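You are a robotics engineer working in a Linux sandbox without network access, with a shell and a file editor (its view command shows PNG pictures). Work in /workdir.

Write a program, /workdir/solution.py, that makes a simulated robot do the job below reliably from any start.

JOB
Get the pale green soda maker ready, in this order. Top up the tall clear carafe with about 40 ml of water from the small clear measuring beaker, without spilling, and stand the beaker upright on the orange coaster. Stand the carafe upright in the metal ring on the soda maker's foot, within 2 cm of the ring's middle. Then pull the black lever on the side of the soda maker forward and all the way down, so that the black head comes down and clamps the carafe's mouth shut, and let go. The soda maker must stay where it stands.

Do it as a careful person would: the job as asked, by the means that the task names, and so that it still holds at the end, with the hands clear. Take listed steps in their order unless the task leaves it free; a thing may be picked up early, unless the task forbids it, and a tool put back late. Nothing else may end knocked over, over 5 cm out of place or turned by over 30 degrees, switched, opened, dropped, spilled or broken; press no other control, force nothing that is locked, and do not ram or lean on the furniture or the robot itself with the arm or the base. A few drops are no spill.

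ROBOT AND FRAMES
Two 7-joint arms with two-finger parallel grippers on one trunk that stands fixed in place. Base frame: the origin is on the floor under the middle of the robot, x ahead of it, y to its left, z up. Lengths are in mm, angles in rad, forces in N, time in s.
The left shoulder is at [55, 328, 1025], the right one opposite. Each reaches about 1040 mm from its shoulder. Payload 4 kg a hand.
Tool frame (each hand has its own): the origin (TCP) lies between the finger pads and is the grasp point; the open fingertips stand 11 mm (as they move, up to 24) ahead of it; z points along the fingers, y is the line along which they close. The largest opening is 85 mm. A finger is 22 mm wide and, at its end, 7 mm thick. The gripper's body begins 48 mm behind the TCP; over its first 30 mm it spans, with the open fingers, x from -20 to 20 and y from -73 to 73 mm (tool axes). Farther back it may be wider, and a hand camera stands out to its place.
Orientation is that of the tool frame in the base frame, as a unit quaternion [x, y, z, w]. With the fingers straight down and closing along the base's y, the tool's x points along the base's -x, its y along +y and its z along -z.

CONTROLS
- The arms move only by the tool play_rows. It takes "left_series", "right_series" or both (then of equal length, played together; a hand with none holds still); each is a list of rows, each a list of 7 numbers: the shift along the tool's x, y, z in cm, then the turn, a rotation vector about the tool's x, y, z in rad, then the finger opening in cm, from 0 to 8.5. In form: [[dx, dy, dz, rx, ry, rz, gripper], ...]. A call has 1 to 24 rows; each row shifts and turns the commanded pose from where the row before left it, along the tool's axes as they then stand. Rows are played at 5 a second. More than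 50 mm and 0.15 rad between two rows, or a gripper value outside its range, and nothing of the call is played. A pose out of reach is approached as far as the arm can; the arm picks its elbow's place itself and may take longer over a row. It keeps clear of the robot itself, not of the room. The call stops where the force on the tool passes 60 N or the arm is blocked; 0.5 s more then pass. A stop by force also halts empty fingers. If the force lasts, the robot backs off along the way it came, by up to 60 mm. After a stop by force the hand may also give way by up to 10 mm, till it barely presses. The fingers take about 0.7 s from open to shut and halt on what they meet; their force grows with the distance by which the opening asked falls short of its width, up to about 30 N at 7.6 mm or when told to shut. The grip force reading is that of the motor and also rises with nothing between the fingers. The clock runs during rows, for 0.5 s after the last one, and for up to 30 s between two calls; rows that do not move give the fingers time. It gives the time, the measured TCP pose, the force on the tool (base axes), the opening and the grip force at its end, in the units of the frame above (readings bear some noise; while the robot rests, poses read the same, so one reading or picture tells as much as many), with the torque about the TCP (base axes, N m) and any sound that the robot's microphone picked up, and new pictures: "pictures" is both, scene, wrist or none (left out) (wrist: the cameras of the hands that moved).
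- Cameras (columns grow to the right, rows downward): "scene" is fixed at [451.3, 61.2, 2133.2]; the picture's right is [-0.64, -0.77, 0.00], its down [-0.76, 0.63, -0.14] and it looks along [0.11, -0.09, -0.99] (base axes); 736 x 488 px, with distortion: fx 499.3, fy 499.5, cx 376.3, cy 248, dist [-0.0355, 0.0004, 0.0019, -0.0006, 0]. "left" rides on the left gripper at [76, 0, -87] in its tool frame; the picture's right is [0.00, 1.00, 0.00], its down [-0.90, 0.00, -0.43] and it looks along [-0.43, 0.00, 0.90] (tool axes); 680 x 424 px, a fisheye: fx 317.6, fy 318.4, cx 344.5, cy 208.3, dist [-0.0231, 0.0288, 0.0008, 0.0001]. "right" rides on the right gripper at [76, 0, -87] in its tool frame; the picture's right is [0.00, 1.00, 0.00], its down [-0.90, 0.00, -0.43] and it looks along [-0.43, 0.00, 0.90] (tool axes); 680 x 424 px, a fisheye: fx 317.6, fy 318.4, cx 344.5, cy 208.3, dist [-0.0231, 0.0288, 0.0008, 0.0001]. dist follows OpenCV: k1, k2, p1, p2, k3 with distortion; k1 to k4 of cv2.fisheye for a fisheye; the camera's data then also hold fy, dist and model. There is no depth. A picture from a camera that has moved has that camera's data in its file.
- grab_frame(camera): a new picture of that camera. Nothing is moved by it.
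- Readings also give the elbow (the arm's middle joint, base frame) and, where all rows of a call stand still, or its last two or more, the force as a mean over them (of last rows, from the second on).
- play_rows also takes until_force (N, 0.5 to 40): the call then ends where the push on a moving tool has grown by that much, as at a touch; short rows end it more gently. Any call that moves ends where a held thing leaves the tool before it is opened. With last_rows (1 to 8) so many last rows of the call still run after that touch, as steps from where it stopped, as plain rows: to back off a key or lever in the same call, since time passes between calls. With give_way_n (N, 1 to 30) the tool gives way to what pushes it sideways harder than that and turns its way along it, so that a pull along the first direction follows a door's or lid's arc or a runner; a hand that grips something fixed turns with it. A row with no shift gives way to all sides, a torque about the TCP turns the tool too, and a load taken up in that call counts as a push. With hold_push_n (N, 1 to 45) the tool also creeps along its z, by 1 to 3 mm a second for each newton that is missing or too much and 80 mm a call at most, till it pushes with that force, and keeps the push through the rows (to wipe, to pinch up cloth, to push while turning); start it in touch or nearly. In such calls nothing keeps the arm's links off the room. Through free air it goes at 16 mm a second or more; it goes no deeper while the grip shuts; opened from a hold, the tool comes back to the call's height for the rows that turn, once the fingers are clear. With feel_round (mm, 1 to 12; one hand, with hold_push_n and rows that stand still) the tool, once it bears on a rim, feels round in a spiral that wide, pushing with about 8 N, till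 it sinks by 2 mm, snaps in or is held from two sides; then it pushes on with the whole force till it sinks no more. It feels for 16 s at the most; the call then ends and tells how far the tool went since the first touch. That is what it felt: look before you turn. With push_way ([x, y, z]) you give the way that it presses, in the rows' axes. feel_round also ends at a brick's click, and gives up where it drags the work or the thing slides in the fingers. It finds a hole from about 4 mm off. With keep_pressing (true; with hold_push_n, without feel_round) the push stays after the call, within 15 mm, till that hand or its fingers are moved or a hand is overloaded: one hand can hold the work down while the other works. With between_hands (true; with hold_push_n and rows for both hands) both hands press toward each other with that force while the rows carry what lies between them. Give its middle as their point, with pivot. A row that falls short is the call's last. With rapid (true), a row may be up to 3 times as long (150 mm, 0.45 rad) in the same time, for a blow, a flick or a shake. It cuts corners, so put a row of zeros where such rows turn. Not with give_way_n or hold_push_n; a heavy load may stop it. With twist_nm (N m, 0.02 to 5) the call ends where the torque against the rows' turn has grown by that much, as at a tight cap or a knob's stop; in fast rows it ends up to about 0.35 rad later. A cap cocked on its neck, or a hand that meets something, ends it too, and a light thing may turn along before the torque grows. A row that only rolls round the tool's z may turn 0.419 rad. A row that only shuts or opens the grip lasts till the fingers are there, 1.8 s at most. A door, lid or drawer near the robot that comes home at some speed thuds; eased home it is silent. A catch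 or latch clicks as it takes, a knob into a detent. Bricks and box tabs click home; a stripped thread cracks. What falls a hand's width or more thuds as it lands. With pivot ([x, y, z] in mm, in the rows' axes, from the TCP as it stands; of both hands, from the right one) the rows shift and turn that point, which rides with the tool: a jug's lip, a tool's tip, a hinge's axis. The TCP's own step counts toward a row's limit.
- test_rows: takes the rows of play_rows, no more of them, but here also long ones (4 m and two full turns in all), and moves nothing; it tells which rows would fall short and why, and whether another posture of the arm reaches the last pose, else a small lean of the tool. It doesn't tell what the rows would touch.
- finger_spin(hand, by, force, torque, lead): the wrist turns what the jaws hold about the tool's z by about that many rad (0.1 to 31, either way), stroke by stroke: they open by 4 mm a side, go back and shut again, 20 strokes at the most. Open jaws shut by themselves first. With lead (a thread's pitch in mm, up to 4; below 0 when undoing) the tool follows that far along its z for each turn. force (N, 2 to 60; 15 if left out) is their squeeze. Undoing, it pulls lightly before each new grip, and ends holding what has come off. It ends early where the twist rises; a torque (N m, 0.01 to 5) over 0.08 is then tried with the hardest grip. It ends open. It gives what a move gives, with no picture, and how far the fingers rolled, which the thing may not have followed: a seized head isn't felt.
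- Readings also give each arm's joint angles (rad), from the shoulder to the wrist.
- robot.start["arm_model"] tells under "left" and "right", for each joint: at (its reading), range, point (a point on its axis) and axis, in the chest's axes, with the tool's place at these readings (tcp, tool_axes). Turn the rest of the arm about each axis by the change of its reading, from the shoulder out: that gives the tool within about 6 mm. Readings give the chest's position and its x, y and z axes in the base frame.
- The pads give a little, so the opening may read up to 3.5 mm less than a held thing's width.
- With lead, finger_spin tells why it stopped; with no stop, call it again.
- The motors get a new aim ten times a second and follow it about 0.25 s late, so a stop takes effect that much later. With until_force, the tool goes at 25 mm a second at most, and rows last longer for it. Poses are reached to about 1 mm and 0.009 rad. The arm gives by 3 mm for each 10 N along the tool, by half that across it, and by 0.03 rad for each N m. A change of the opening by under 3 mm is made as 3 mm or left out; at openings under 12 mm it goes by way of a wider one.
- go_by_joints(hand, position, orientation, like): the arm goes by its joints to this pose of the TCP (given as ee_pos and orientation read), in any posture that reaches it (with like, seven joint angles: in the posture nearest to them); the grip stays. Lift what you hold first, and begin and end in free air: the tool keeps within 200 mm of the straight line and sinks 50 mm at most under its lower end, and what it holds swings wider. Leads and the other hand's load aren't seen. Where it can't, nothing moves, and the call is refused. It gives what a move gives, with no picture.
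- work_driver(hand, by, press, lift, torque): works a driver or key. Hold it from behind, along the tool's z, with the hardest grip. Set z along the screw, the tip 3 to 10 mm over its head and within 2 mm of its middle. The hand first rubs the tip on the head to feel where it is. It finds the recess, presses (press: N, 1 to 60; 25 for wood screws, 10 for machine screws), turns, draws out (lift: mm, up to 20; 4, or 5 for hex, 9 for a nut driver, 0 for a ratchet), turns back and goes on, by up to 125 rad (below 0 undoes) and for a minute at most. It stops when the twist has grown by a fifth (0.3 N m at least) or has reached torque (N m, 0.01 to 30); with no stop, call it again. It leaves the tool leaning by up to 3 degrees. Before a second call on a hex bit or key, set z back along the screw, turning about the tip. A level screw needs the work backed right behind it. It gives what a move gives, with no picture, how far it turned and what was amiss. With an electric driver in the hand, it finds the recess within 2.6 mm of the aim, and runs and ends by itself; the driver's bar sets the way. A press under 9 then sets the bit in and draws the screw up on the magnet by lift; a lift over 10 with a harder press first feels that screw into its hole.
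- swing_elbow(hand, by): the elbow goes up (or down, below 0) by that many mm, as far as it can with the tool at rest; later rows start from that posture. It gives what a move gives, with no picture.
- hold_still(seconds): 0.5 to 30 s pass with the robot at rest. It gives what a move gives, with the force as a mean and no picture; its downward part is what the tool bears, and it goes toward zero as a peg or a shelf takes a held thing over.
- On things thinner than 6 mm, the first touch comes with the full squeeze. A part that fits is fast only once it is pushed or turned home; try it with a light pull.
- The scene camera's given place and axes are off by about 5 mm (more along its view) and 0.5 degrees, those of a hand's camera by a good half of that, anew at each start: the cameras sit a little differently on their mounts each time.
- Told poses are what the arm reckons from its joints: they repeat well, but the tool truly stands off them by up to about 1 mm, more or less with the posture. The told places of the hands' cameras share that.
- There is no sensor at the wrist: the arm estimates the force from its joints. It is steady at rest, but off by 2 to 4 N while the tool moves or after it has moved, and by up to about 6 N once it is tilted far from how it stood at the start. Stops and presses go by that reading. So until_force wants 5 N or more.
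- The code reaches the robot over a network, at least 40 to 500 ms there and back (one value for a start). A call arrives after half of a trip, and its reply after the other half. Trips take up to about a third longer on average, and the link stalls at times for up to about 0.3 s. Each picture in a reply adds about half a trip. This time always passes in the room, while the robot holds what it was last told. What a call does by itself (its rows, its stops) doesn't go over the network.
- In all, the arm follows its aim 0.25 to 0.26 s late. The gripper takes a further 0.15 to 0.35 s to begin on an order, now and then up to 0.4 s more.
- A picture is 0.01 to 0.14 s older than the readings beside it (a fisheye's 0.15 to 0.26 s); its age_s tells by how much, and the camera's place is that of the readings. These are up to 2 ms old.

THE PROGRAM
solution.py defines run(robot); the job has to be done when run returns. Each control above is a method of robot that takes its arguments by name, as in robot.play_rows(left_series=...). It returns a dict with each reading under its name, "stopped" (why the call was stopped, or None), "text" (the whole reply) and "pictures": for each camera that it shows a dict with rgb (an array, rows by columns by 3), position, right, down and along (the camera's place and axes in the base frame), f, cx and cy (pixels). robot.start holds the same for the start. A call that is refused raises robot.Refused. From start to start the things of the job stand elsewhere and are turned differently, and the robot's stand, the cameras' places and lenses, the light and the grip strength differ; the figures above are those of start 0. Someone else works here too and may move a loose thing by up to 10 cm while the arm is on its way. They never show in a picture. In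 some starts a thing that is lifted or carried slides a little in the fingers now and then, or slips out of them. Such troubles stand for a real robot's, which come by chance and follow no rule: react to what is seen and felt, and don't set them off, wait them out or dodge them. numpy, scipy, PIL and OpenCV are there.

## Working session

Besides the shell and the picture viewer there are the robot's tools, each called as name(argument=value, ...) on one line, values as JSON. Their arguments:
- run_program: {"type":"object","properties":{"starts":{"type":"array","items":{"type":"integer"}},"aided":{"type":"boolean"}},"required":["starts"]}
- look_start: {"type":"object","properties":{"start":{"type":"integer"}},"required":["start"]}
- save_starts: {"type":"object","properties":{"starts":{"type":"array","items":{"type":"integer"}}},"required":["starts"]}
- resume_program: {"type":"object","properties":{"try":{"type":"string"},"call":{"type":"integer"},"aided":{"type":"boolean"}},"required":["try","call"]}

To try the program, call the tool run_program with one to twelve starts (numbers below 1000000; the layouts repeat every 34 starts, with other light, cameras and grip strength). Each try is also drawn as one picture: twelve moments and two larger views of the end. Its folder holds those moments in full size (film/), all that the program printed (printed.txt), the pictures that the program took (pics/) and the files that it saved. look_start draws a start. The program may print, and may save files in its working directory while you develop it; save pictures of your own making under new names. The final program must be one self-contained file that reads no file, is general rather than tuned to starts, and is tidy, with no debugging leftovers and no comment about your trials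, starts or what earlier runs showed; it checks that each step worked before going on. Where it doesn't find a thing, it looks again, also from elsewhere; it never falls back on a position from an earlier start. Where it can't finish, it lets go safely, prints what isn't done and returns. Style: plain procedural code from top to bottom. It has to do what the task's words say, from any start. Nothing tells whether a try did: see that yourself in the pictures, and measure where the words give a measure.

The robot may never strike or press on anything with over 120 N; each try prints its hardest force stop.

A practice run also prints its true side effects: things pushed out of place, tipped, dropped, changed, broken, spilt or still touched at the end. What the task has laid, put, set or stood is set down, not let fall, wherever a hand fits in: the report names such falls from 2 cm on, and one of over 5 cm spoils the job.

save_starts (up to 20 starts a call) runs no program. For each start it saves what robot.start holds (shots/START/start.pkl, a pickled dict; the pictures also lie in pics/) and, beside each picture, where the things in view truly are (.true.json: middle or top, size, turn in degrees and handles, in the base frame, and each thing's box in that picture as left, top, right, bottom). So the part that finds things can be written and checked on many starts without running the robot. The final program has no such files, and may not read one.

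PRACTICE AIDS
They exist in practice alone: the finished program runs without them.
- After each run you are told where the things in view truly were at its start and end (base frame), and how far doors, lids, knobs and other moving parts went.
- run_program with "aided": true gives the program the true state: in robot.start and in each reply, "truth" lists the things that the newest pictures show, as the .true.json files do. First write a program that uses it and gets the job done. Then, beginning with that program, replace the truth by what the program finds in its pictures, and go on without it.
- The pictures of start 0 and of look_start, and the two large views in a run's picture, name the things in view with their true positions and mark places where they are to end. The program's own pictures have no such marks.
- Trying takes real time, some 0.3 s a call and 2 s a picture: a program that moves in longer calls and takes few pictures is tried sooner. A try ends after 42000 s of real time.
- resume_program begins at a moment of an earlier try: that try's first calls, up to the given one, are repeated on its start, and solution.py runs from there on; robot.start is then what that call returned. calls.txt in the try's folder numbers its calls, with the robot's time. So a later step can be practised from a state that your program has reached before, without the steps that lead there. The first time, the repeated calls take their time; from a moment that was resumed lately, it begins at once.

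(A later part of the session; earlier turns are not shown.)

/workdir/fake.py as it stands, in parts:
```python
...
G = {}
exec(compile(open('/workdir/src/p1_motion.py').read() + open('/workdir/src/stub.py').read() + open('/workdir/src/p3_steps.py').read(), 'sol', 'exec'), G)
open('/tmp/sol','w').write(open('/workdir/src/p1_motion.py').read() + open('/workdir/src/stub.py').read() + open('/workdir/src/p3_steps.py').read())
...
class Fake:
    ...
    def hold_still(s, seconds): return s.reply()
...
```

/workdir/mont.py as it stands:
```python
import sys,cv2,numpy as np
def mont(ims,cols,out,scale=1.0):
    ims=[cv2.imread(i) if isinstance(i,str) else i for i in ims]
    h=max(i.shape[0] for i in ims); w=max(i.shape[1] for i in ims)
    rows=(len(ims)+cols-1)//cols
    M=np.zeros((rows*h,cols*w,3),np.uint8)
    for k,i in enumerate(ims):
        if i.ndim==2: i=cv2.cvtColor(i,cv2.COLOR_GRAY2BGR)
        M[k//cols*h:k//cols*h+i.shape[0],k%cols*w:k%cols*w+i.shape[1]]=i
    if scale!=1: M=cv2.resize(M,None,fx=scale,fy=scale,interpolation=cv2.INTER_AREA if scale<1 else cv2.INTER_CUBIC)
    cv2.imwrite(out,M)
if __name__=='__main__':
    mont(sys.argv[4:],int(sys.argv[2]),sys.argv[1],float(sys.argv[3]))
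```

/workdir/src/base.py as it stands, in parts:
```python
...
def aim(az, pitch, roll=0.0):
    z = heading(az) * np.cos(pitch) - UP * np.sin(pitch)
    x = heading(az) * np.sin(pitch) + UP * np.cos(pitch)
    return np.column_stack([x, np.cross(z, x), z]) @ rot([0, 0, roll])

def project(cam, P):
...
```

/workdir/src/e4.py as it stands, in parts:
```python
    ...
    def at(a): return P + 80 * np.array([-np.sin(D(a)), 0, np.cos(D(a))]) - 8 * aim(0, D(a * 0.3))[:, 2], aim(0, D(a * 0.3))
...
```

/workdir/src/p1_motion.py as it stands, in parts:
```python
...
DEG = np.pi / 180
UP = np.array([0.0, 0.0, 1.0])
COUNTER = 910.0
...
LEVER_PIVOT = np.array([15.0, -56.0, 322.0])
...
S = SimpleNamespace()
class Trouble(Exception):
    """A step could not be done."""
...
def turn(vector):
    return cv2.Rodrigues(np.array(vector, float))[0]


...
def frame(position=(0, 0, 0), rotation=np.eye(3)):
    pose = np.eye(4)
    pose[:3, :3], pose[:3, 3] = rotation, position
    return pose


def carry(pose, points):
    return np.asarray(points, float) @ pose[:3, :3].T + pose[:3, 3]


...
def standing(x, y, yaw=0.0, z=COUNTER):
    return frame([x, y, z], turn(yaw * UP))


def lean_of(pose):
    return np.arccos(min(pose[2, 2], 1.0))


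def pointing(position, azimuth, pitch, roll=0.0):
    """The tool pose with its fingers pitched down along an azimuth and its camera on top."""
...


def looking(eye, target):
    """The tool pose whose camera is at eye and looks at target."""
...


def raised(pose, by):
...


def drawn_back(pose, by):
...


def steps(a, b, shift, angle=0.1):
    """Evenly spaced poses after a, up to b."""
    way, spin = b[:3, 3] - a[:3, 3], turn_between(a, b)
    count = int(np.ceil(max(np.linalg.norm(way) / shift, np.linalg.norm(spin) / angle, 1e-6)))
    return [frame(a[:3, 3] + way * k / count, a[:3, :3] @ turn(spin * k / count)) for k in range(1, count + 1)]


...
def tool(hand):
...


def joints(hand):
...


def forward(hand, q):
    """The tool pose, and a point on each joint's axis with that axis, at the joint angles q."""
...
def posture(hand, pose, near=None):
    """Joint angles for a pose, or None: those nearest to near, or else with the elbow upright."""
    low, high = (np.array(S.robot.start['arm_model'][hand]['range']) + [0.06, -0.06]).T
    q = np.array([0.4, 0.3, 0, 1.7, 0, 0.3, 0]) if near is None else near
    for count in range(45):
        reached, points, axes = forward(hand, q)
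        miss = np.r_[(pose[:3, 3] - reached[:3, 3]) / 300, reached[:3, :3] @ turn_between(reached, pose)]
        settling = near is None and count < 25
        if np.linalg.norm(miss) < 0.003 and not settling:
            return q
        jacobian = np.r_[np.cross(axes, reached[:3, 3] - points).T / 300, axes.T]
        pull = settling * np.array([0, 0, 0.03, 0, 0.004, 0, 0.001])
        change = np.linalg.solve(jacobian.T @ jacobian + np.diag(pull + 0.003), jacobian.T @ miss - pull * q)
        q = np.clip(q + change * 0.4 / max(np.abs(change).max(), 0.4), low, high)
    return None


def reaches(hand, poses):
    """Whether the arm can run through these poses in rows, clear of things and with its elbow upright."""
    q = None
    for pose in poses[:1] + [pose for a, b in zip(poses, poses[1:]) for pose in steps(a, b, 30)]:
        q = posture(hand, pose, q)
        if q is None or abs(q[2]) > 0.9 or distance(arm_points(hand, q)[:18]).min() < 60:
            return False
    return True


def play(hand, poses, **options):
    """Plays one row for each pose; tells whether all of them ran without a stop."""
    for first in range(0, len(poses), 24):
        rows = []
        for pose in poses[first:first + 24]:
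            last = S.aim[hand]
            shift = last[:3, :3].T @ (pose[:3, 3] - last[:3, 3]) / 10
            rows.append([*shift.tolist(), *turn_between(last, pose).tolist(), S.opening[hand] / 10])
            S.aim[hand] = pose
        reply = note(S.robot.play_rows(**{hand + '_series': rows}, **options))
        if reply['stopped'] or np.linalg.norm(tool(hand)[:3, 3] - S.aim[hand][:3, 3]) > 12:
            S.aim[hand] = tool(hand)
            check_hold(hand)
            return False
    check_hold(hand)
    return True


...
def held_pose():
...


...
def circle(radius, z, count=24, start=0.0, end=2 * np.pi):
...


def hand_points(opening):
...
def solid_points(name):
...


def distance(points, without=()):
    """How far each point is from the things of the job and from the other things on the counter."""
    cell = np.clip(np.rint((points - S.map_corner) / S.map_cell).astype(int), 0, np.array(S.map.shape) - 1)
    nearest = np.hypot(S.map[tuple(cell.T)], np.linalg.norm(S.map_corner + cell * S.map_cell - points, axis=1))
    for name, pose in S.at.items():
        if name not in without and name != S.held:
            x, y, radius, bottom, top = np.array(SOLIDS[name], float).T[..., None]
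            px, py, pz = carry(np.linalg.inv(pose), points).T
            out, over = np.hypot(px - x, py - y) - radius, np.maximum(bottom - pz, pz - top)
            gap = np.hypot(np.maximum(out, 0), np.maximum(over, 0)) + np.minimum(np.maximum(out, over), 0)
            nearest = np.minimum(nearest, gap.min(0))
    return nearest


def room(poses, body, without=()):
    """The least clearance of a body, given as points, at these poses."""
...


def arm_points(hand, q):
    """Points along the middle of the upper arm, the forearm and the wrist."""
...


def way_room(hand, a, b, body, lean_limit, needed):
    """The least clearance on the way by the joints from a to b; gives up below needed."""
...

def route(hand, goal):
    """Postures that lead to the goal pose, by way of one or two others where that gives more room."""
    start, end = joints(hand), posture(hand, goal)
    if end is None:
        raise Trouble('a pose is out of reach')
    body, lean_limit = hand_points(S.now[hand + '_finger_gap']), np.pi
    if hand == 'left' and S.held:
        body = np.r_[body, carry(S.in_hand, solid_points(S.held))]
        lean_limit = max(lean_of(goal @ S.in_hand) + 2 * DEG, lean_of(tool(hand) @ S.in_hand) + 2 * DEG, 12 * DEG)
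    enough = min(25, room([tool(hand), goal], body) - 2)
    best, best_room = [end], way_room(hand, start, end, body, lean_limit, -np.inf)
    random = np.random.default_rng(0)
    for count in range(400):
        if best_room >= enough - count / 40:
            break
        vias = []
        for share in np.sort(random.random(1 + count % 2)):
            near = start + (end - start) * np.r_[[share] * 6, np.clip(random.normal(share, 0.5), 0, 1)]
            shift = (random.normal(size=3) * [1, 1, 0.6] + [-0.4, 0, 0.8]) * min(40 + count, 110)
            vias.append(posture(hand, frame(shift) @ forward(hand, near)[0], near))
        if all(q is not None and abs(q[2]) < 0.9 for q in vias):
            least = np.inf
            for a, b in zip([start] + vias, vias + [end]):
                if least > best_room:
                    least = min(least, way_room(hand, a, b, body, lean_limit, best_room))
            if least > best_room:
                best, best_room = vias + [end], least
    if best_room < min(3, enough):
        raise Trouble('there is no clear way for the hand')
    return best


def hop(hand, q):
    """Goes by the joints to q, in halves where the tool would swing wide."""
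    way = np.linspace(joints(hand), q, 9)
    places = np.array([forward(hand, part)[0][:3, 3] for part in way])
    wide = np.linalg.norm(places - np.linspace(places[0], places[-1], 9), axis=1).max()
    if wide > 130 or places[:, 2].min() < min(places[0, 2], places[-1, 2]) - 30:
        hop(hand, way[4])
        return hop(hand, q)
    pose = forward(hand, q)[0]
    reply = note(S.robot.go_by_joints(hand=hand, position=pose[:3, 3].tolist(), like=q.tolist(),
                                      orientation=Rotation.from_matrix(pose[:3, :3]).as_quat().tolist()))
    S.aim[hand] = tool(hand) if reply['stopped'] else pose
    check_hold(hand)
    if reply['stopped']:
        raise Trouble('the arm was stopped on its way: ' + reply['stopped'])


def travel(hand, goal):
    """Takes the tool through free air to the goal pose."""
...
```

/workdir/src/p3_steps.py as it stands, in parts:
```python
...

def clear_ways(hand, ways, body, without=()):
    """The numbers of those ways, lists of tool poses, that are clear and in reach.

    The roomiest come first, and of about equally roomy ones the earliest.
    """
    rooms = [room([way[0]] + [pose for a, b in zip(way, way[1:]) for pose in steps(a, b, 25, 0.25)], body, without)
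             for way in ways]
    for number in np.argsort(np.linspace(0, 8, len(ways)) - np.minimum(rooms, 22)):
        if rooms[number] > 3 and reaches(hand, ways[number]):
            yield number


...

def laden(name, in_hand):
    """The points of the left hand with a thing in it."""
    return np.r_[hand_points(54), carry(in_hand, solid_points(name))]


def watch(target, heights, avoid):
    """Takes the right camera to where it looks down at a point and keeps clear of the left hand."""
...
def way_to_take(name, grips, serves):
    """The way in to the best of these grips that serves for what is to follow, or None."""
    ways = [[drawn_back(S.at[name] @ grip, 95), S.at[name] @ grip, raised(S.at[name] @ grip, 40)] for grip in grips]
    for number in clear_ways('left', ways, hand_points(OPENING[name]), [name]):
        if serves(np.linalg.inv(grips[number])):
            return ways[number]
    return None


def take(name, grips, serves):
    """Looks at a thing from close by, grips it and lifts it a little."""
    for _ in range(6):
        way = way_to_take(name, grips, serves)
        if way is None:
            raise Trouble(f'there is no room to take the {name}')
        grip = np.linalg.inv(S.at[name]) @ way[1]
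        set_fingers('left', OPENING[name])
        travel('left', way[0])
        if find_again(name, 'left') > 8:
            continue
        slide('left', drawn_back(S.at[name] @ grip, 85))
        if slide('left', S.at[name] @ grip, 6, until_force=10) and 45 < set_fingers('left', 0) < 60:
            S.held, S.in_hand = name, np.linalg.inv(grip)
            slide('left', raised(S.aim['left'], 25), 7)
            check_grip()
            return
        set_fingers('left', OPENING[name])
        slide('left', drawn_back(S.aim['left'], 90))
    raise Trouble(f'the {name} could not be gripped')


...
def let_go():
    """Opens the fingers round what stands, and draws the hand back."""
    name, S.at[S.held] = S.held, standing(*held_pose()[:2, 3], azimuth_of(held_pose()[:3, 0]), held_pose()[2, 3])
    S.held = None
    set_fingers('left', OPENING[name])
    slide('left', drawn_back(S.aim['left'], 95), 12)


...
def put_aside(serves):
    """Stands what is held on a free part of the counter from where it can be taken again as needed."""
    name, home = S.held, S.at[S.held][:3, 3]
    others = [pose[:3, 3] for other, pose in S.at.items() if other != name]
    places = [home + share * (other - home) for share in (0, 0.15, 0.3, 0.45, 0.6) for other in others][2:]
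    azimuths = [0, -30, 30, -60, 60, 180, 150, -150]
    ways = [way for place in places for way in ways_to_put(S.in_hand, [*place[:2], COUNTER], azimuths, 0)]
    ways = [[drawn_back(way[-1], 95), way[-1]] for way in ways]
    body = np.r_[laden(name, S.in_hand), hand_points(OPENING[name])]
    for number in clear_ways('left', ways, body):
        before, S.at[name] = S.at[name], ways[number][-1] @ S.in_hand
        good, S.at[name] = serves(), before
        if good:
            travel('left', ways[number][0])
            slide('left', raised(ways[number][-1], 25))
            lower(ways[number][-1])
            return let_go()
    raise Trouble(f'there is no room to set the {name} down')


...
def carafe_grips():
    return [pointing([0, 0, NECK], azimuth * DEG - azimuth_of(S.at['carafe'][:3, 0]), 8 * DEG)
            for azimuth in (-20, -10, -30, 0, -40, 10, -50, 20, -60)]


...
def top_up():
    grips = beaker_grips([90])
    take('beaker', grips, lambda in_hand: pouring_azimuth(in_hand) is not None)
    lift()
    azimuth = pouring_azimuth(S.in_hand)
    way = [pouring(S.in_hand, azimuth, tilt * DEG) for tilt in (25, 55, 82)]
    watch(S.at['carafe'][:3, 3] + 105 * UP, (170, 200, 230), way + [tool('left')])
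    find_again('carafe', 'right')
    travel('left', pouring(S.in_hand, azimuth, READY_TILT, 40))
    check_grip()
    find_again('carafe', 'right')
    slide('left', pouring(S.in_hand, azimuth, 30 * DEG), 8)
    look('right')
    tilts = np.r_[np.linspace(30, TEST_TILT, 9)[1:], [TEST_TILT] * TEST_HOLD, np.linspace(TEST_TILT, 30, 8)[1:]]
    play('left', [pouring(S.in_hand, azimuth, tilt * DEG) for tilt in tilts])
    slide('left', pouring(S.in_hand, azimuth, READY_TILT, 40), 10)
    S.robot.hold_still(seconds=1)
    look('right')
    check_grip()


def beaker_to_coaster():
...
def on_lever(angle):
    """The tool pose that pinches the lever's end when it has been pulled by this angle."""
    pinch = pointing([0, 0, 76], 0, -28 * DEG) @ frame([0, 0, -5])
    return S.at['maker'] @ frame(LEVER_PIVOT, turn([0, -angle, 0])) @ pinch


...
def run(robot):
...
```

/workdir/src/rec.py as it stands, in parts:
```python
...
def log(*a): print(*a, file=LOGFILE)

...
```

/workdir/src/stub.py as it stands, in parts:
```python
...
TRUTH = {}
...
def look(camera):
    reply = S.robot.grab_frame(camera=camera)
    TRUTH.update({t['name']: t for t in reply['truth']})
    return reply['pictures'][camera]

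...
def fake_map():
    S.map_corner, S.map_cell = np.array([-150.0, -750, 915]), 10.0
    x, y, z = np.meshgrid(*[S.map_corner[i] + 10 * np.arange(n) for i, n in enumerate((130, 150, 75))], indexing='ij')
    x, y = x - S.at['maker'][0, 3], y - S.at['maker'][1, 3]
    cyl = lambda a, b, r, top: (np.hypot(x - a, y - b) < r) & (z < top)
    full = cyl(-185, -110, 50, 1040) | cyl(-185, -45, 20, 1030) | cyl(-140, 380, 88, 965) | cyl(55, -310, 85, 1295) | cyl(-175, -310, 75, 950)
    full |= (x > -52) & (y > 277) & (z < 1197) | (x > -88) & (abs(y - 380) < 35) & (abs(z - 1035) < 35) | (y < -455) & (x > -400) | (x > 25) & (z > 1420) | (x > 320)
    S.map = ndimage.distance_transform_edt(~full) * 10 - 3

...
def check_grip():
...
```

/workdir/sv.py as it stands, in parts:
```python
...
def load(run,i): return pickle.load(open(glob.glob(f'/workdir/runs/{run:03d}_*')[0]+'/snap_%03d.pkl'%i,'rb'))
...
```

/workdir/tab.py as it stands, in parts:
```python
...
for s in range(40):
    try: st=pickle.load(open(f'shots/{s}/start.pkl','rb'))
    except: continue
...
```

```bash
cd /workdir && cat > t1.py <<'E'
from fake import *
np.set_printoptions(precision=2,suppress=True,linewidth=200)
r=Fake(1); S.robot=r; S.now=dict(r.start); S.held=None
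for sx,sy in ((705,-110),(755,-60),(805,-10),(805,-110)):
  S.at={'maker':standing(sx,sy)}; G['fake_map']()
  for p0,az in ((-28,0),(-10,0),(0,0)):
    def on(a): return S.at['maker']@frame(LEVER_PIVOT,turn([0,-a,0]))@pointing([0,0,76],0,p0*DEG)@frame([0,0,-5])
    q=posture('right',on(0)); print(sx,sy,p0,q)
    for a in range(5,90,5):
        q2=posture('right',on(a*DEG),q) if q is not None else None
        if q2 is None: print('   fail at',a); break
        q=q2
        if a in(25,45,65,85): print('     ',a,q)
E
python t1.py
```

```text
705 -110 -28 [ 0.4   0.51 -0.    1.9  -0.36 -1.37  0.27]
      25 [ 0.4   0.8   0.07  1.79 -0.27 -1.95  0.16]
   fail at 30
705 -110 -10 [ 0.44  0.3   0.01  1.86 -0.58 -0.86  0.48]
      25 [ 0.44  0.57  0.04  1.97 -0.35 -1.61  0.21]
   fail at 45
705 -110 0 [ 0.46  0.23  0.03  1.76 -0.86 -0.59  0.76]
      25 [ 0.44  0.43 -0.    2.   -0.41 -1.36  0.29]
      45 [ 0.44  0.71  0.05  1.96 -0.32 -1.9   0.16]
   fail at 50
755 -60 -28 [ 0.45  0.62 -0.01  1.67 -0.42 -1.28  0.36]
      25 [ 0.46  0.89  0.08  1.54 -0.3  -1.81  0.23]
   fail at 40
755 -60 -10 [ 0.5   0.44  0.01  1.64 -0.68 -0.83  0.59]
      25 [ 0.5   0.67  0.05  1.74 -0.39 -1.5   0.28]
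      45 [ 0.49  0.92  0.11  1.59 -0.33 -1.9   0.19]
   fail at 55
755 -60 0 [ 0.51  0.37  0.02  1.55 -1.   -0.59  0.9 ]
      25 [ 0.5   0.55  0.    1.78 -0.47 -1.28  0.37]
      45 [ 0.5   0.8   0.07  1.73 -0.36 -1.76  0.23]
   fail at 60
805 -10 -28 [ 0.49  0.75 -0.01  1.4  -0.47 -1.17  0.45]
      25 [ 0.49  1.01  0.08  1.25 -0.32 -1.64  0.3 ]
      45 [ 0.46  1.27  0.16  0.87 -0.27 -1.84  0.28]
   fail at 65
805 -10 -10 [ 0.53  0.58  0.    1.39 -0.79 -0.77  0.72]
      25 [ 0.54  0.79  0.05  1.48 -0.44 -1.38  0.36]
      45 [ 0.53  1.02  0.13  1.31 -0.36 -1.74  0.26]
      65 [ 0.48  1.3   0.21  0.88 -0.32 -1.91  0.25]
   fail at 80
805 -10 0 [ 0.57  0.53  0.07  1.29  1.96  0.56 -2.06]
      25 [ 0.59  0.67  0.08  1.53  2.6   1.16 -2.72]
      45 [ 0.58  0.9   0.15  1.46  2.72  1.6  -2.88]
      65 [ 0.54  1.17  0.22  1.16  2.75  1.87 -2.93]
      85 [ 0.45  1.51  0.31  0.49  2.78  1.89 -2.86]
805 -110 -28 [ 0.32  0.67 -0.    1.56 -0.3  -1.19  0.27]
      25 [ 0.33  0.94  0.06  1.41 -0.21 -1.72  0.17]
      45 [ 0.31  1.19  0.11  1.06 -0.19 -1.95  0.15]
      65 [ 0.25  1.56  0.18  0.26 -0.17 -1.86  0.2 ]
   fail at 70
805 -110 -10 [ 0.36  0.49  0.02  1.55 -0.53 -0.72  0.46]
      25 [ 0.35  0.71  0.03  1.64 -0.28 -1.42  0.22]
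      45 [ 0.35  0.96  0.08  1.47 -0.23 -1.82  0.15]
   fail at 60
805 -110 0 [ 0.39  0.43  0.06  1.46 -0.84 -0.45  0.76]
      25 [ 0.33  0.59 -0.04  1.69 -0.34 -1.2   0.3 ]
      45 [ 0.33  0.84  0.01  1.62 -0.23 -1.69  0.2 ]
   fail at 65
```

```bash
cd /workdir && python - <<'E'
s=open('src/p3_steps.py').read()
s=s.replace('''    """The tool pose that pinches the lever's end when it has been pulled by this angle."""
    pinch = pointing([0, 0, 76], 0, -28 * DEG) @ frame([0, 0, -5])
    return S.at['maker'] @ frame(LEVER_PIVOT, turn([0, -angle, 0])) @ pinch''','''    """The tool pose that pinches the lever when it has been pulled by this angle.

    The hand turns with the lever as far as the wrist allows, so that the pads do not drag on it.
    """
    pinched = LEVER_PIVOT + turn([0, -angle, 0]) @ [0, 0, 76]
    return S.at['maker'] @ drawn_back(pointing(pinched, 0, max(20 * DEG - angle, -25 * DEG)), 4)''')
open('src/p3_steps.py','w').write(s)
s=open('src/p1_motion.py').read()
s=s.replace('''    """Plays one row for each pose; tells whether all of them ran without a stop."""
''','''    """Plays a row for each pose, or more for a long step; tells whether all of them ran without a stop."""
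    poses = [pose for a, b in zip([S.aim[hand]] + poses, poses) for pose in steps(a, b, 45, 0.14)]
''')
s=s.replace('''        q = posture(hand, pose, q)
        if q is None or abs(q[2]) > 0.9 or distance(arm_points(hand, q)[:18]).min() < 60:
            return False''','''        last, q = q, posture(hand, pose, q)
        if q is None or abs(q[2]) > 0.9 or distance(arm_points(hand, q)[:18]).min() < 60:
            return False
        if last is not None and np.abs(q - last).max() > 0.3:
            return False''')
open('src/p1_motion.py','w').write(s)
E
cat > t1.py <<'E'
from fake import *
import fake
np.set_printoptions(precision=2,suppress=True,linewidth=200)
old=G['route']
def route2(hand,goal):
    try: return old(hand,goal)
    except Trouble:
        a,b=joints(hand),posture(hand,goal)
        body=hand_points(S.now[hand+'_finger_gap'])
        if S.held: body=np.r_[body,carry(S.in_hand,solid_points(S.held))]
        import builtins; pr=builtins.print
        pr(hand,a,b,tool(hand)[:3,3],goal[:3,3])
        other='right' if hand=='left' else 'left'
        for q in np.linspace(a,b,7):
            p=forward(hand,q)[0]; pts=carry(p,body); arm=arm_points(hand,q); oa=arm_points(other,joints(other)); oh=carry(tool(other),hand_points(85)[::12])
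            pr(np.array([distance(pts).min(),distance(arm).min()-55,pts[:,2].min()-COUNTER,np.linalg.norm(pts[::9,None]-oh,axis=2).min()-30,np.linalg.norm(pts[::9,None]-oa,axis=2).min()-70,np.linalg.norm(arm[:,None]-oa,axis=2).min()-120,lean_of(p@S.in_hand)/DEG]))
        raise
G['route']=route2
for n in map(int,sys.argv[1:]):
    TRUTH.clear(); r=Fake(n); run(r); import builtins; builtins.print(n,r.notes[-1])
E
python t1.py 0 17 18
```

```text
left [ 0.08  0.61 -0.06  1.36 -0.35  1.43  2.22] [ 0.4   0.75  0.04  1.01  0.23  1.   -0.6 ] [499.59 160.3  970.22] [746.68 126.26 997.  ]
[ 29.07  27.57  11.21 213.04 251.92 286.85   0.  ]
[ 17.62  12.89  -4.96 209.68 246.07 296.52  11.26]
[  7.69   3.7  -12.06 224.36 271.94 305.91  18.38]
[  4.3   -1.19 -11.12 249.61 293.02 312.19  20.74]
[  4.18   3.06  -2.82 266.13 315.5  310.79  18.15]
[  7.3   22.04  13.26 277.21 308.81 298.41  10.98]
[ 27.15  42.04  38.03 261.83 288.09 279.14   0.  ]
0 !!! Not done: there is no clear way for the hand @run>beaker_to_coaster>travel>route2>route
left [ 0.16  0.48 -0.04  1.51 -0.27  0.52  0.44] [ 1.27  0.34 -0.01  2.32 -1.53 -1.39  0.49] [ 704.75  159.7  1025.7 ] [ 444.35  108.66 1100.22]
[ 19.77  37.41  93.94 191.95 240.67 230.31   0.01]
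[ 12.34  -8.92 106.92 120.93 151.36 140.28  12.59]
[ 23.52   6.27 117.89  57.33  67.49  59.44  22.02]
[ 19.72  36.39 122.84   3.7   13.09  -5.96  28.19]
[ 19.65  52.67 126.59 -20.11 -20.09 -39.22  32.15]
[  1.49  68.72 130.12 -19.6   -4.93 -22.07  36.41]
[ 56.29 109.93 146.41  -9.86  20.1   34.8   44.  ]
17 !!! Not done: there is no clear way for the hand @run>carafe_to_ring>take>travel>route2>route
left [ 0.38  0.39  0.05  1.66  0.41  0.5  -0.64] [ 1.42  0.35  0.01  2.3   1.49  1.45 -2.64] [ 663.32  179.13 1025.7 ] [ 407.35   93.66 1100.22]
[ 12.16  26.15  93.95 192.49 212.05 206.07   0.  ]
[-21.97 -49.35  43.2  118.62 141.31 132.14   8.51]
[-34.86 -54.8   18.98  68.87  92.62  82.68  13.94]
[-36.83 -10.57  23.46  44.4   86.35  67.01  17.96]
[-24.02  28.16  55.34  44.78  92.05  80.29  23.42]
[ -3.43  65.9  109.3   41.45  88.37  93.2   32.2 ]
[ 56.33 109.96 146.49   1.21  50.2   84.55  43.98]
18 !!! Not done: there is no clear way for the hand @run>carafe_to_ring>take>travel>route2>route
```

```bash
cd /workdir && python - <<'E'
import sys,pickle,cv2,numpy as np
sys.path.insert(0,'src')
from base import *
from mont import mont
ims=[]
for s in (0,18,30,33):
    p=pickle.load(open(f'shots/{s}/start.pkl','rb'))['pictures']['scene']; im=np.ascontiguousarray((255*(p['rgb'][...,::-1]/255)**0.7).astype(np.uint8))
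    for z,c in ((740,(0,255,255)),):
      for x in (-100,0,100,200):
        for y in (-400,-200,0,200,400):
            u=project(p,[x,y,z]).astype(int); cv2.circle(im,tuple(u),2,c,-1); cv2.putText(im,f'{x},{y}',tuple(u),0,0.3,c,1)
    for z in range(800,1700,100):
        u=project(p,[0,0,z]).astype(int); cv2.circle(im,tuple(u),2,(0,0,255),-1); cv2.putText(im,f'{z}',tuple(u),0,0.3,(0,0,255),1)
    ims.append(im)
mont(ims,2,'v/a.png')
E
```

```text
(no output)
```

View /workdir/v/a.png

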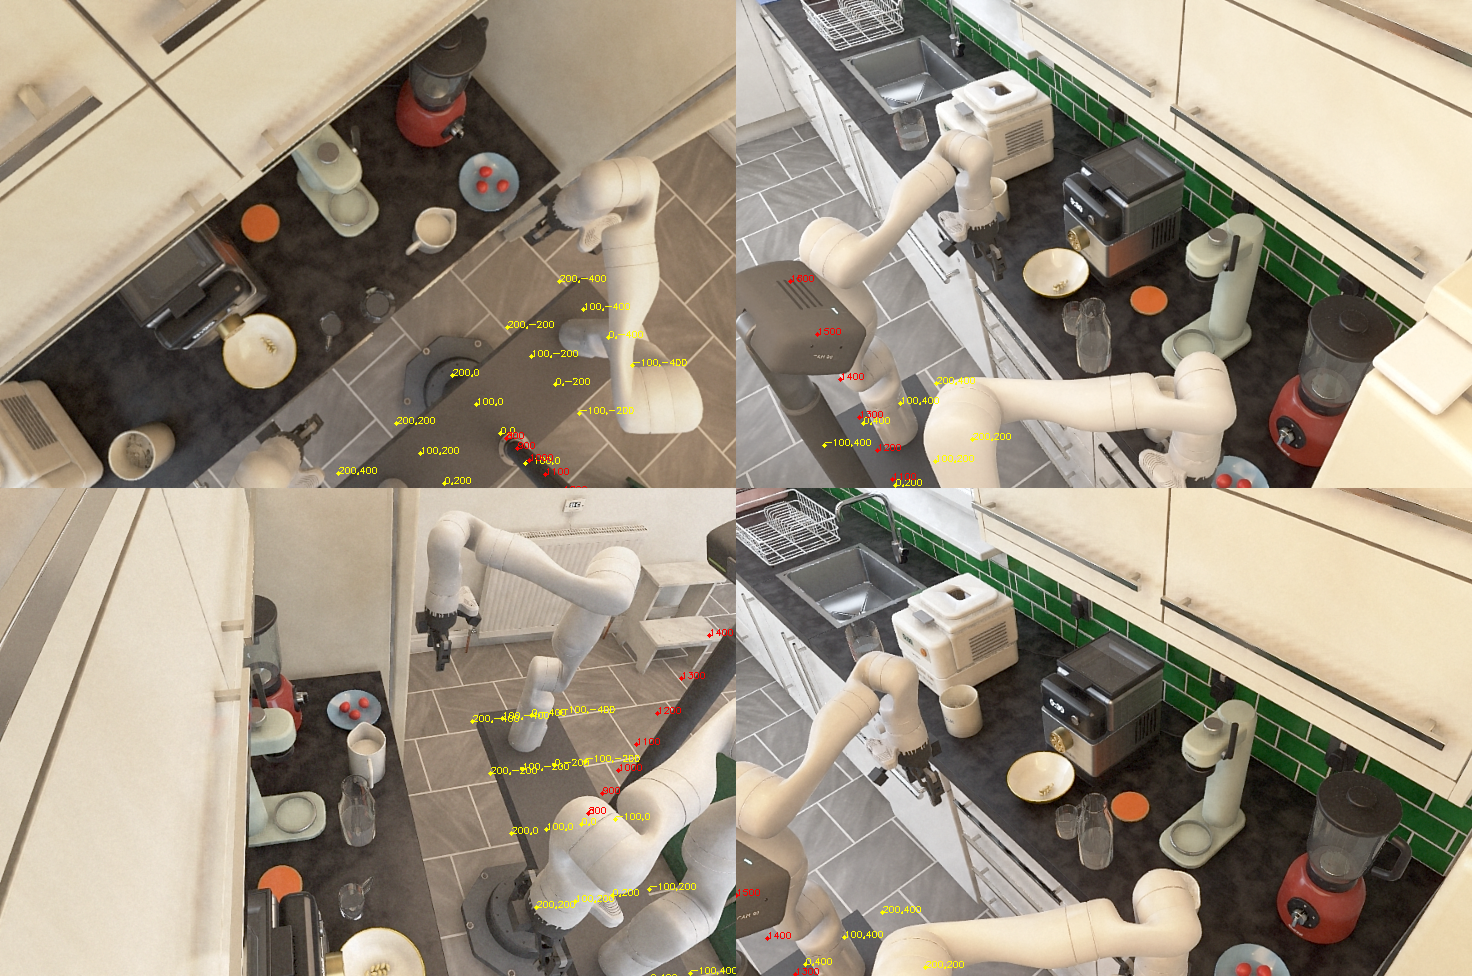

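```bash
cd /workdir && python - <<'E'
s=open('src/p1_motion.py').read()
s=s.replace('''        q = np.clip(q + change * 0.4 / max(np.abs(change).max(), 0.4), low, high)
''','''        q = q + change * 0.4 / max(np.abs(change).max(), 0.4)
        if settling and count > 8 and 2 * abs(q[4]) + abs(q[6]) > 1.5 * np.pi:
            q[4:] = q[4] - np.pi * np.sign(q[4]), -q[5], q[6] - np.pi * np.sign(q[6])
        q = np.clip(q, low, high)
''')
a=s.index('def route(hand, goal):'); b=s.index('def hop(hand, q):')
s=s[:a]+'''def route(hand, goal):
    """Postures that lead to the goal pose, by way of others where that gives more room or keeps a load upright."""
    start, end = joints(hand), posture(hand, goal)
    if end is None:
        raise Trouble('a pose is out of reach')
    loaded = hand == 'left' and S.held
    body = laden(S.held, S.in_hand) if loaded else hand_points(S.now[hand + '_finger_gap'])
    lean_limit = max(lean_of(goal @ S.in_hand), lean_of(held_pose()), 8 * DEG) + 2 * DEG if loaded else np.pi
    enough = min(25, room([tool(hand), goal], body) - 2)
    best, best_room = [end], way_room(hand, start, end, body, lean_limit, -np.inf)
    random = np.random.default_rng(0)
    for count in range(500):
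        if best_room >= enough - count / 25 and best_room > min(4, enough):
            return best
        vias, bulge = [], (random.normal(size=3) * [1, 1, 0.5] + [-0.5, 0, 0.7]) * min(30 + count, 120)
        for share in np.linspace(0, 1, 3 + count % 4)[1:-1]:
            near = start + (end - start) * np.r_[[share] * 6, np.clip(random.normal(share, count / 400), 0, 1)]
            via = frame(bulge * np.sqrt(np.sin(share * np.pi)) + random.normal(size=3) * 15) @ forward(hand, near)[0]
            if loaded:
                via[:3, :3] = turn(np.cross((via @ S.in_hand)[:3, 2], UP)) @ via[:3, :3]
            vias.append(posture(hand, via, near))
        if all(q is not None and abs(q[2]) < 0.9 for q in vias):
            least = np.inf
            for a, b in zip([start] + vias, vias + [end]):
                if least > best_room:
                    least = min(least, way_room(hand, a, b, body, lean_limit, best_room))
            if least > best_room:
                best, best_room = vias + [end], least
    raise Trouble('there is no clear way for the hand')


'''+s[b:]
s=s.replace('''def distance(points, without=()):''','''def laden(name, in_hand):
    """The points of the left hand with a thing in it."""
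    return np.r_[hand_points(54), carry(in_hand, solid_points(name))]


def distance(points, without=()):''')
s=s.replace('''def steps(a, b, shift, angle=0.1):''','''def stood_off(pose):
    """The pose behind and above a grip, from where the hand comes in and to where it leaves."""
    return raised(drawn_back(pose, 42), 53)


def steps(a, b, shift, angle=0.1):''')
open('src/p1_motion.py','w').write(s)
s=open('src/p3_steps.py').read()
s=s.replace('''def laden(name, in_hand):
    """The points of the left hand with a thing in it."""
    return np.r_[hand_points(54), carry(in_hand, solid_points(name))]


''','')
s=s.replace("drawn_back(S.at[name] @ grip, 95)","stood_off(S.at[name] @ grip)")
s=s.replace("drawn_back(S.at[name] @ grip, 85)","raised(stood_off(S.at[name] @ grip), -8)")
s=s.replace("drawn_back(S.aim['left'], 90)","stood_off(S.aim['left'])")
s=s.replace("drawn_back(S.aim['left'], 95)","stood_off(S.aim['left'])")
s=s.replace("drawn_back(way[-1], 95)","stood_off(way[-1])")
s=s.replace("(-20, -10, -30, 0, -40, 10, -50, 20, -60)","(-20, -35, -5, -50, -65, 10, -80, -95)")
s=s.replace('''    S.robot.hold_still(seconds=1)
    look('right')
    check_grip()
''','''    S.robot.hold_still(seconds=1)
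    look('right')
    check_grip()
    travel('right', PARKED)
''')
s=s.replace("def clear_ways(","PARKED = looking(np.array([330.0, -270, 1330]), [640, 20, 950])\n\n\ndef clear_ways(",1)
open('src/p3_steps.py','w').write(s)
s=open('src/stub.py').read()
s=s.replace('''    S.map = ndimage''','''    x, y = x + S.at['maker'][0, 3], y + S.at['maker'][1, 3]
    full |= (x < -15) & (abs(y) < 50) | (x < 45) & (abs(y) < 120) & (z > 1420)
    S.map = ndimage''')
open('src/stub.py','w').write(s)
E
(python fake.py $(seq 0 16) > /tmp/f1 2>&1 &  python fake.py $(seq 17 33) > /tmp/f2 2>&1; wait); cat /tmp/f1 /tmp/f2 | cut -c1-250
```

```text
0 7s 44 b az180 p90 | b az20 p64 | c az-5 p8
1 5s 37 b az-160 p90 | b az-160 p52 | c az-20 p8
2 7s 37 b az160 p90 | b az20 p52 | c az-20 p8
3 9s 40 b az180 p90 | b az160 p52 | c az-20 p8 | jump 0.32 run | jump 0.33 run
4 5s 37 b az-160 p90 | b az160 p52 | c az-20 p8 | jump 0.53 run | jump 0.31 run
5 5s 39 b az0 p90 | b az-20 p52 | c az-5 p8
6 3s 31 b az-160 p90 | b az142 p52 | SHORT take | !!! Not done: the carafe could not be gripped @run>carafe_to_ring>take
7 4s 40 b az38 p90 | b az-20 p52 | c az-35 p8
8 6s 38 b az180 p90 | b az180 p52 | c az-20 p8 | jump 0.31 run
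9 5s 38 b az180 p90 | b az180 p52 | c az-20 p8
10 4s 37 b az160 p90 | b az180 p52 | c az-20 p8
11 6s 49 b az-142 p90 | b az180 p52 | c az-35 p8
12 4s 41 b az142 p90 | b az-142 p52 | c az-5 p8
13 4s 41 b az160 p90 | b az20 p64 | c az-5 p8
14 2s 23 b az-160 p90 | !!! Not done: there is no room to take the beaker @run>beaker_to_coaster>take
15 4s 41 b az-180 p90 | b az180 p52 | c az-20 p8
16 0s 12 !!! Not done: there is no room to take the beaker @run>top_up>take
17 4s 43 b az-160 p90 | b az142 p52 | c az-5 p8
18 5s 36 b az-142 p90 | b az160 p52 | c az-50 p8 | !!! Not done: a pose is out of reach @run>clamp>travel>route
19 7s 37 b az-180 p90 | b az180 p52 | c az-20 p8 | jump 0.31 run
20 5s 36 b az180 p90 | b az180 p52 | c az-20 p8 | jump 0.53 run | jump 0.31 run
21 5s 42 b az180 p90 | b az142 p52 | c az-20 p8 | jump 0.32 run | jump 0.33 run
22 5s 46 b az-160 p90 | b az38 p64 | c az-50 p8
23 5s 40 b az-142 p90 | b az180 p52 | c az-20 p8 | jump 0.31 run
24 0s 12 !!! Not done: there is no room to take the beaker @run>top_up>take
25 4s 39 b az0 p90 | b az0 p52 | c az-20 p8
26 3s 29 b az-180 p90 | b az0 p64 | !!! Not done: there is no room to take the carafe @run>carafe_to_ring>take
27 6s 42 b az180 p90 | b az160 p52 | c az-20 p8
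28 6s 43 b az-180 p90 | b az160 p64 | c az-20 p8 | jump 0.32 run | jump 0.33 run
29 11s 41 b az-180 p90 | b az-20 p52 | c az-20 p8 | jump 0.53 run | jump 0.31 run
30 5s 40 b az-180 p90 | b az180 p52 | c az-20 p8
31 4s 41 b az-180 p90 | b az38 p64 | SHORT take | c az-20 p8
32 5s 41 b az180 p90 | b az180 p52 | c az-20 p8
33 4s 23 b az-142 p90 | !!! Not done: there is no room to take the beaker @run>beaker_to_coaster>take
```

```bash
cd /workdir && cat > build.sh <<'E'
#!/bin/bash
# build.sh stub | dev | final
cd /workdir/src
case $1 in
 stub) cat p1_motion.py stub.py p3_steps.py rec.py;;
 dev) cat p1_motion.py p2_vision.py p3_steps.py rec.py;;
 final) cat p1_motion.py p2_vision.py p3_steps.py;;
esac > ../solution.py
python -c "compile(open('/workdir/solution.py').read(),'s','exec')"
E
chmod +x build.sh && ./build.sh stub
```

```text
(no output)
```

run_program(starts=[2,5,8], aided=true)

```text
start 2: the program ran to its end; ended at 256 s after 127 calls; force stops 0; side effects: none; picture: runs/009_start2/film.png
truly, at the start (base frame, mm): small measuring beaker middle [540.0, 163.0, 945.0], turned -13.0 degrees; soda carafe middle [568.0, 42.0, 1007.0], turned -9.0 degrees; cork coaster middle [778.0, 126.0, 913.0], turned -44.0 degrees; soda maker stand top [755.0, -60.0, 926.0], turned -90.0 degrees; soda maker clamp lever middle [770.0, -114.0, 1268.0], turned to 0.1 degrees (shut 0.0, open 85.0); strawberry middle [550.0, -388.0, 929.0], turned -154.0 degrees; strawberry middle [581.0, -347.0, 929.0], turned 86.0 degrees; blue berry dish middle [580.0, -370.0, 921.0], turned 90.0 degrees; strawberry middle [604.0, -380.0, 930.0], turned -29.0 degrees; white milk pitcher middle [570.0, -150.0, 972.0], turned -90.0 degrees; yellow pasta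 dish middle [615.0, 320.0, 936.0], turned 90.0 degrees; pasta die ring middle [689.0, 320.0, 1035.0], turned to 60.0 degrees (shut 0.0, open 60.0); pasta maker start button middle [701.0, 275.0, 1123.0], slid to -0.0 (shut 0.0, open 3.0); blender speed dial middle [717.0, -370.0, 995.0], turned to 0.0 degrees (shut 0.0, open 120.0); flour crock middle [610.0, 660.0, 965.0], turned -90.0 degrees; blender jug middle [810.0, -395.0, 1163.0], turned -90.0 degrees
truly, at the end (base frame, mm): small measuring beaker middle [768.0, 127.0, 951.0], turned 0.0 degrees; soda carafe middle [754.0, -61.0, 1023.0], turned -8.0 degrees; cork coaster middle [778.0, 126.0, 913.0], turned -44.0 degrees; soda maker clamp lever middle [733.0, -115.0, 1235.0], turned to 85.0 degrees (shut 0.0, open 85.0); soda maker head middle [754.0, -61.0, 1130.0], slid to 51.9 (shut 0.0, open 53.0); soda maker gas button middle [779.0, -61.0, 1274.0], slid to -0.0 (shut 0.0, open 8.0); white milk pitcher middle [570.0, -150.0, 972.0], turned -90.0 degrees; soda maker middle [799.0, -61.0, 1086.0], turned -90.0 degrees; pasta maker start button middle [701.0, 275.0, 1123.0], slid to -0.0 (shut 0.0, open 3.0); pasta die ring middle [689.0, 320.0, 1035.0], turned to 60.0 degrees (shut 0.0, open 60.0); blender lid middle [810.0, -370.0, 1272.0], turned -90.0 degrees; blender jug middle [810.0, -395.0, 1163.0], turned -90.0 degrees; blender speed dial middle [717.0, -370.0, 995.0], turned to 0.0 degrees (shut 0.0, open 120.0); yellow pasta dish middle [615.0, 320.0, 936.0], turned 90.0 degrees; blue berry dish middle [580.0, -370.0, 921.0], turned 90.0 degrees; blender middle [810.0, -370.0, 985.0], turned -90.0 degrees
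truly, parts that move: soda maker clamp lever turns from 0 (shut) to 85 (open) degrees: 0.1 at the start, 0.1 to 85 on the way, 85 at the end; pasta die ring turns from 0 (shut) to 60 (open) degrees: 60 at the start, 60 to 60 on the way, 60 at the end; pasta maker start button slides from 0 (shut) to 3 (open) mm: -0 at the start, -0 to -0 on the way, -0 at the end; blender speed dial turns from 0 (shut) to 120 (open) degrees: 0 at the start, 0 to 0 on the way, 0 at the end; soda maker head slides from 0 (shut) to 53 (open) mm: 0.2 at the start, 0.2 to 51.9 on the way, 51.9 at the end; soda maker gas button slides from 0 (shut) to 8 (open) mm: -0 at the start, -0 to -0 on the way, -0 at the end; pasta maker lid turns from 0 (shut) to 98 (open) degrees: -0 at the start, -0 to -0 on the way, -0 at the end; cutlery top drawer slides from 0 (shut) to 445 (open) mm: 0 at the start, 0 to 0 on the way, 0 at the end

start 5: the program ran to its end; ended at 256 s after 131 calls; force stops 0; side effects: none; picture: runs/009_start5/film.png
truly, at the start (base frame, mm): small measuring beaker middle [461.0, 149.0, 945.0], turned 69.0 degrees; soda carafe middle [465.0, 32.0, 1007.0], turned 163.0 degrees; cork coaster middle [766.0, 99.0, 913.0], turned 44.0 degrees; soda maker stand top [705.0, -60.0, 926.0], turned -90.0 degrees; soda maker clamp lever middle [720.0, -114.0, 1268.0], turned to 0.1 degrees (shut 0.0, open 85.0); strawberry middle [500.0, -388.0, 929.0], turned -154.0 degrees; strawberry middle [531.0, -347.0, 929.0], turned 86.0 degrees; blue berry dish middle [530.0, -370.0, 921.0], turned 90.0 degrees; strawberry middle [554.0, -380.0, 930.0], turned -29.0 degrees; yellow pasta dish middle [565.0, 320.0, 936.0], turned 90.0 degrees; white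 milk pitcher middle [520.0, -150.0, 972.0], turned -90.0 degrees; pasta die ring middle [639.0, 320.0, 1035.0], turned to 60.0 degrees (shut 0.0, open 60.0); pasta maker start button middle [651.0, 275.0, 1123.0], slid to -0.0 (shut 0.0, open 3.0); blender speed dial middle [667.0, -370.0, 995.0], turned to 0.0 degrees (shut 0.0, open 120.0); blender jug middle [760.0, -395.0, 1163.0], turned -90.0 degrees; blender lid middle [760.0, -370.0, 1272.0], turned -90.0 degrees
truly, at the end (base frame, mm): small measuring beaker middle [756.0, 92.0, 951.0], turned 19.0 degrees; soda carafe middle [706.0, -60.0, 1023.0], turned 155.0 degrees; cork coaster middle [766.0, 99.0, 913.0], turned 44.0 degrees; soda maker clamp lever middle [684.0, -114.0, 1235.0], turned to 84.7 degrees (shut 0.0, open 85.0); soda maker head middle [705.0, -60.0, 1130.0], slid to 51.9 (shut 0.0, open 53.0); soda maker gas button middle [730.0, -60.0, 1274.0], slid to -0.0 (shut 0.0, open 8.0); white milk pitcher middle [520.0, -150.0, 972.0], turned -90.0 degrees; soda maker middle [750.0, -60.0, 1086.0], turned -90.0 degrees; pasta maker start button middle [651.0, 275.0, 1123.0], slid to -0.0 (shut 0.0, open 3.0); pasta die ring middle [639.0, 320.0, 1035.0], turned to 60.0 degrees (shut 0.0, open 60.0); blender lid middle [760.0, -370.0, 1272.0], turned -90.0 degrees; blender jug middle [760.0, -395.0, 1163.0], turned -90.0 degrees; blender speed dial middle [667.0, -370.0, 995.0], turned to 0.0 degrees (shut 0.0, open 120.0); yellow pasta dish middle [565.0, 320.0, 936.0], turned 90.0 degrees; blue berry dish middle [530.0, -370.0, 921.0], turned 90.0 degrees; pasta maker lid middle [807.0, 320.0, 1183.0], turned to -0.0 degrees (shut 0.0, open 98.0)
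truly, parts that move: soda maker clamp lever turns from 0 (shut) to 85 (open) degrees: 0.1 at the start, 0.1 to 84.8 on the way, 84.7 at the end; pasta die ring turns from 0 (shut) to 60 (open) degrees: 60 at the start, 60 to 60 on the way, 60 at the end; pasta maker start button slides from 0 (shut) to 3 (open) mm: -0 at the start, -0 to -0 on the way, -0 at the end; blender speed dial turns from 0 (shut) to 120 (open) degrees: 0 at the start, 0 to 0 on the way, 0 at the end; soda maker head slides from 0 (shut) to 53 (open) mm: 0.2 at the start, 0.2 to 51.9 on the way, 51.9 at the end; soda maker gas button slides from 0 (shut) to 8 (open) mm: -0 at the start, -0 to -0 on the way, -0 at the end; pasta maker lid turns from 0 (shut) to 98 (open) degrees: -0 at the start, -0 to -0 on the way, -0 at the end; cutlery top drawer slides from 0 (shut) to 445 (open) mm: 0 at the start, 0 to 0 on the way, 0 at the end

start 8: the program ran to its end; ended at 238 s after 127 calls; force stops 0; side effects: none; picture: runs/009_start8/film.png
truly, at the start (base frame, mm): small measuring beaker middle [612.0, 217.0, 945.0], turned -170.0 degrees; soda carafe middle [624.0, 51.0, 1007.0], turned 143.0 degrees; cork coaster middle [830.0, 161.0, 913.0], turned -76.0 degrees; soda maker stand top [805.0, -10.0, 926.0], turned -90.0 degrees; soda maker clamp lever middle [820.0, -64.0, 1268.0], turned to 0.1 degrees (shut 0.0, open 85.0); strawberry middle [600.0, -338.0, 929.0], turned -154.0 degrees; strawberry middle [631.0, -297.0, 929.0], turned 86.0 degrees; blue berry dish middle [630.0, -320.0, 921.0], turned 90.0 degrees; strawberry middle [654.0, -330.0, 930.0], turned -29.0 degrees; yellow pasta dish middle [665.0, 370.0, 936.0], turned 90.0 degrees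; white milk pitcher middle [620.0, -100.0, 972.0], turned -90.0 degrees; pasta maker start button middle [751.0, 325.0, 1123.0], slid to -0.0 (shut 0.0, open 3.0); pasta die ring middle [739.0, 370.0, 1035.0], turned to 60.0 degrees (shut 0.0, open 60.0); blender speed dial middle [767.0, -320.0, 995.0], turned to 0.0 degrees (shut 0.0, open 120.0)
truly, at the end (base frame, mm): small measuring beaker middle [842.0, 160.0, 951.0], turned -180.0 degrees; soda carafe middle [803.0, -13.0, 1023.0], turned 148.0 degrees; cork coaster middle [830.0, 161.0, 913.0], turned -76.0 degrees; soda maker clamp lever middle [784.0, -66.0, 1237.0], turned to 82.4 degrees (shut 0.0, open 85.0); soda maker head middle [804.0, -12.0, 1130.0], slid to 51.9 (shut 0.0, open 53.0); soda maker gas button middle [829.0, -12.0, 1274.0], slid to -0.0 (shut 0.0, open 8.0); white milk pitcher middle [620.0, -100.0, 972.0], turned -90.0 degrees; soda maker middle [849.0, -12.0, 1086.0], turned -90.0 degrees; pasta maker start button middle [751.0, 325.0, 1123.0], slid to -0.0 (shut 0.0, open 3.0); pasta die ring middle [739.0, 370.0, 1035.0], turned to 60.0 degrees (shut 0.0, open 60.0); blender lid middle [860.0, -320.0, 1272.0], turned -90.0 degrees; blender jug middle [860.0, -345.0, 1163.0], turned -90.0 degrees; blender speed dial middle [767.0, -320.0, 995.0], turned to 0.0 degrees (shut 0.0, open 120.0); blender drive middle [860.0, -320.0, 1056.0], turned to 0.0 degrees (shut 0.0, open 180.0); yellow pasta dish middle [665.0, 370.0, 936.0], turned 90.0 degrees; blue berry dish middle [630.0, -320.0, 921.0], turned 90.0 degrees
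truly, parts that move: soda maker clamp lever turns from 0 (shut) to 85 (open) degrees: 0.1 at the start, 0.1 to 82.4 on the way, 82.4 at the end; pasta maker start button slides from 0 (shut) to 3 (open) mm: -0 at the start, -0 to -0 on the way, -0 at the end; pasta die ring turns from 0 (shut) to 60 (open) degrees: 60 at the start, 60 to 60 on the way, 60 at the end; blender speed dial turns from 0 (shut) to 120 (open) degrees: 0 at the start, 0 to 0 on the way, 0 at the end; soda maker head slides from 0 (shut) to 53 (open) mm: 0.2 at the start, 0.2 to 51.9 on the way, 51.9 at the end; soda maker gas button slides from 0 (shut) to 8 (open) mm: -0 at the start, -0 to -0 on the way, -0 at the end; pasta maker lid turns from 0 (shut) to 98 (open) degrees: -0 at the start, -0 to -0 on the way, -0 at the end; cutlery top drawer slides from 0 (shut) to 445 (open) mm: 0 at the start, 0 to 0 on the way, 0 at the end
```

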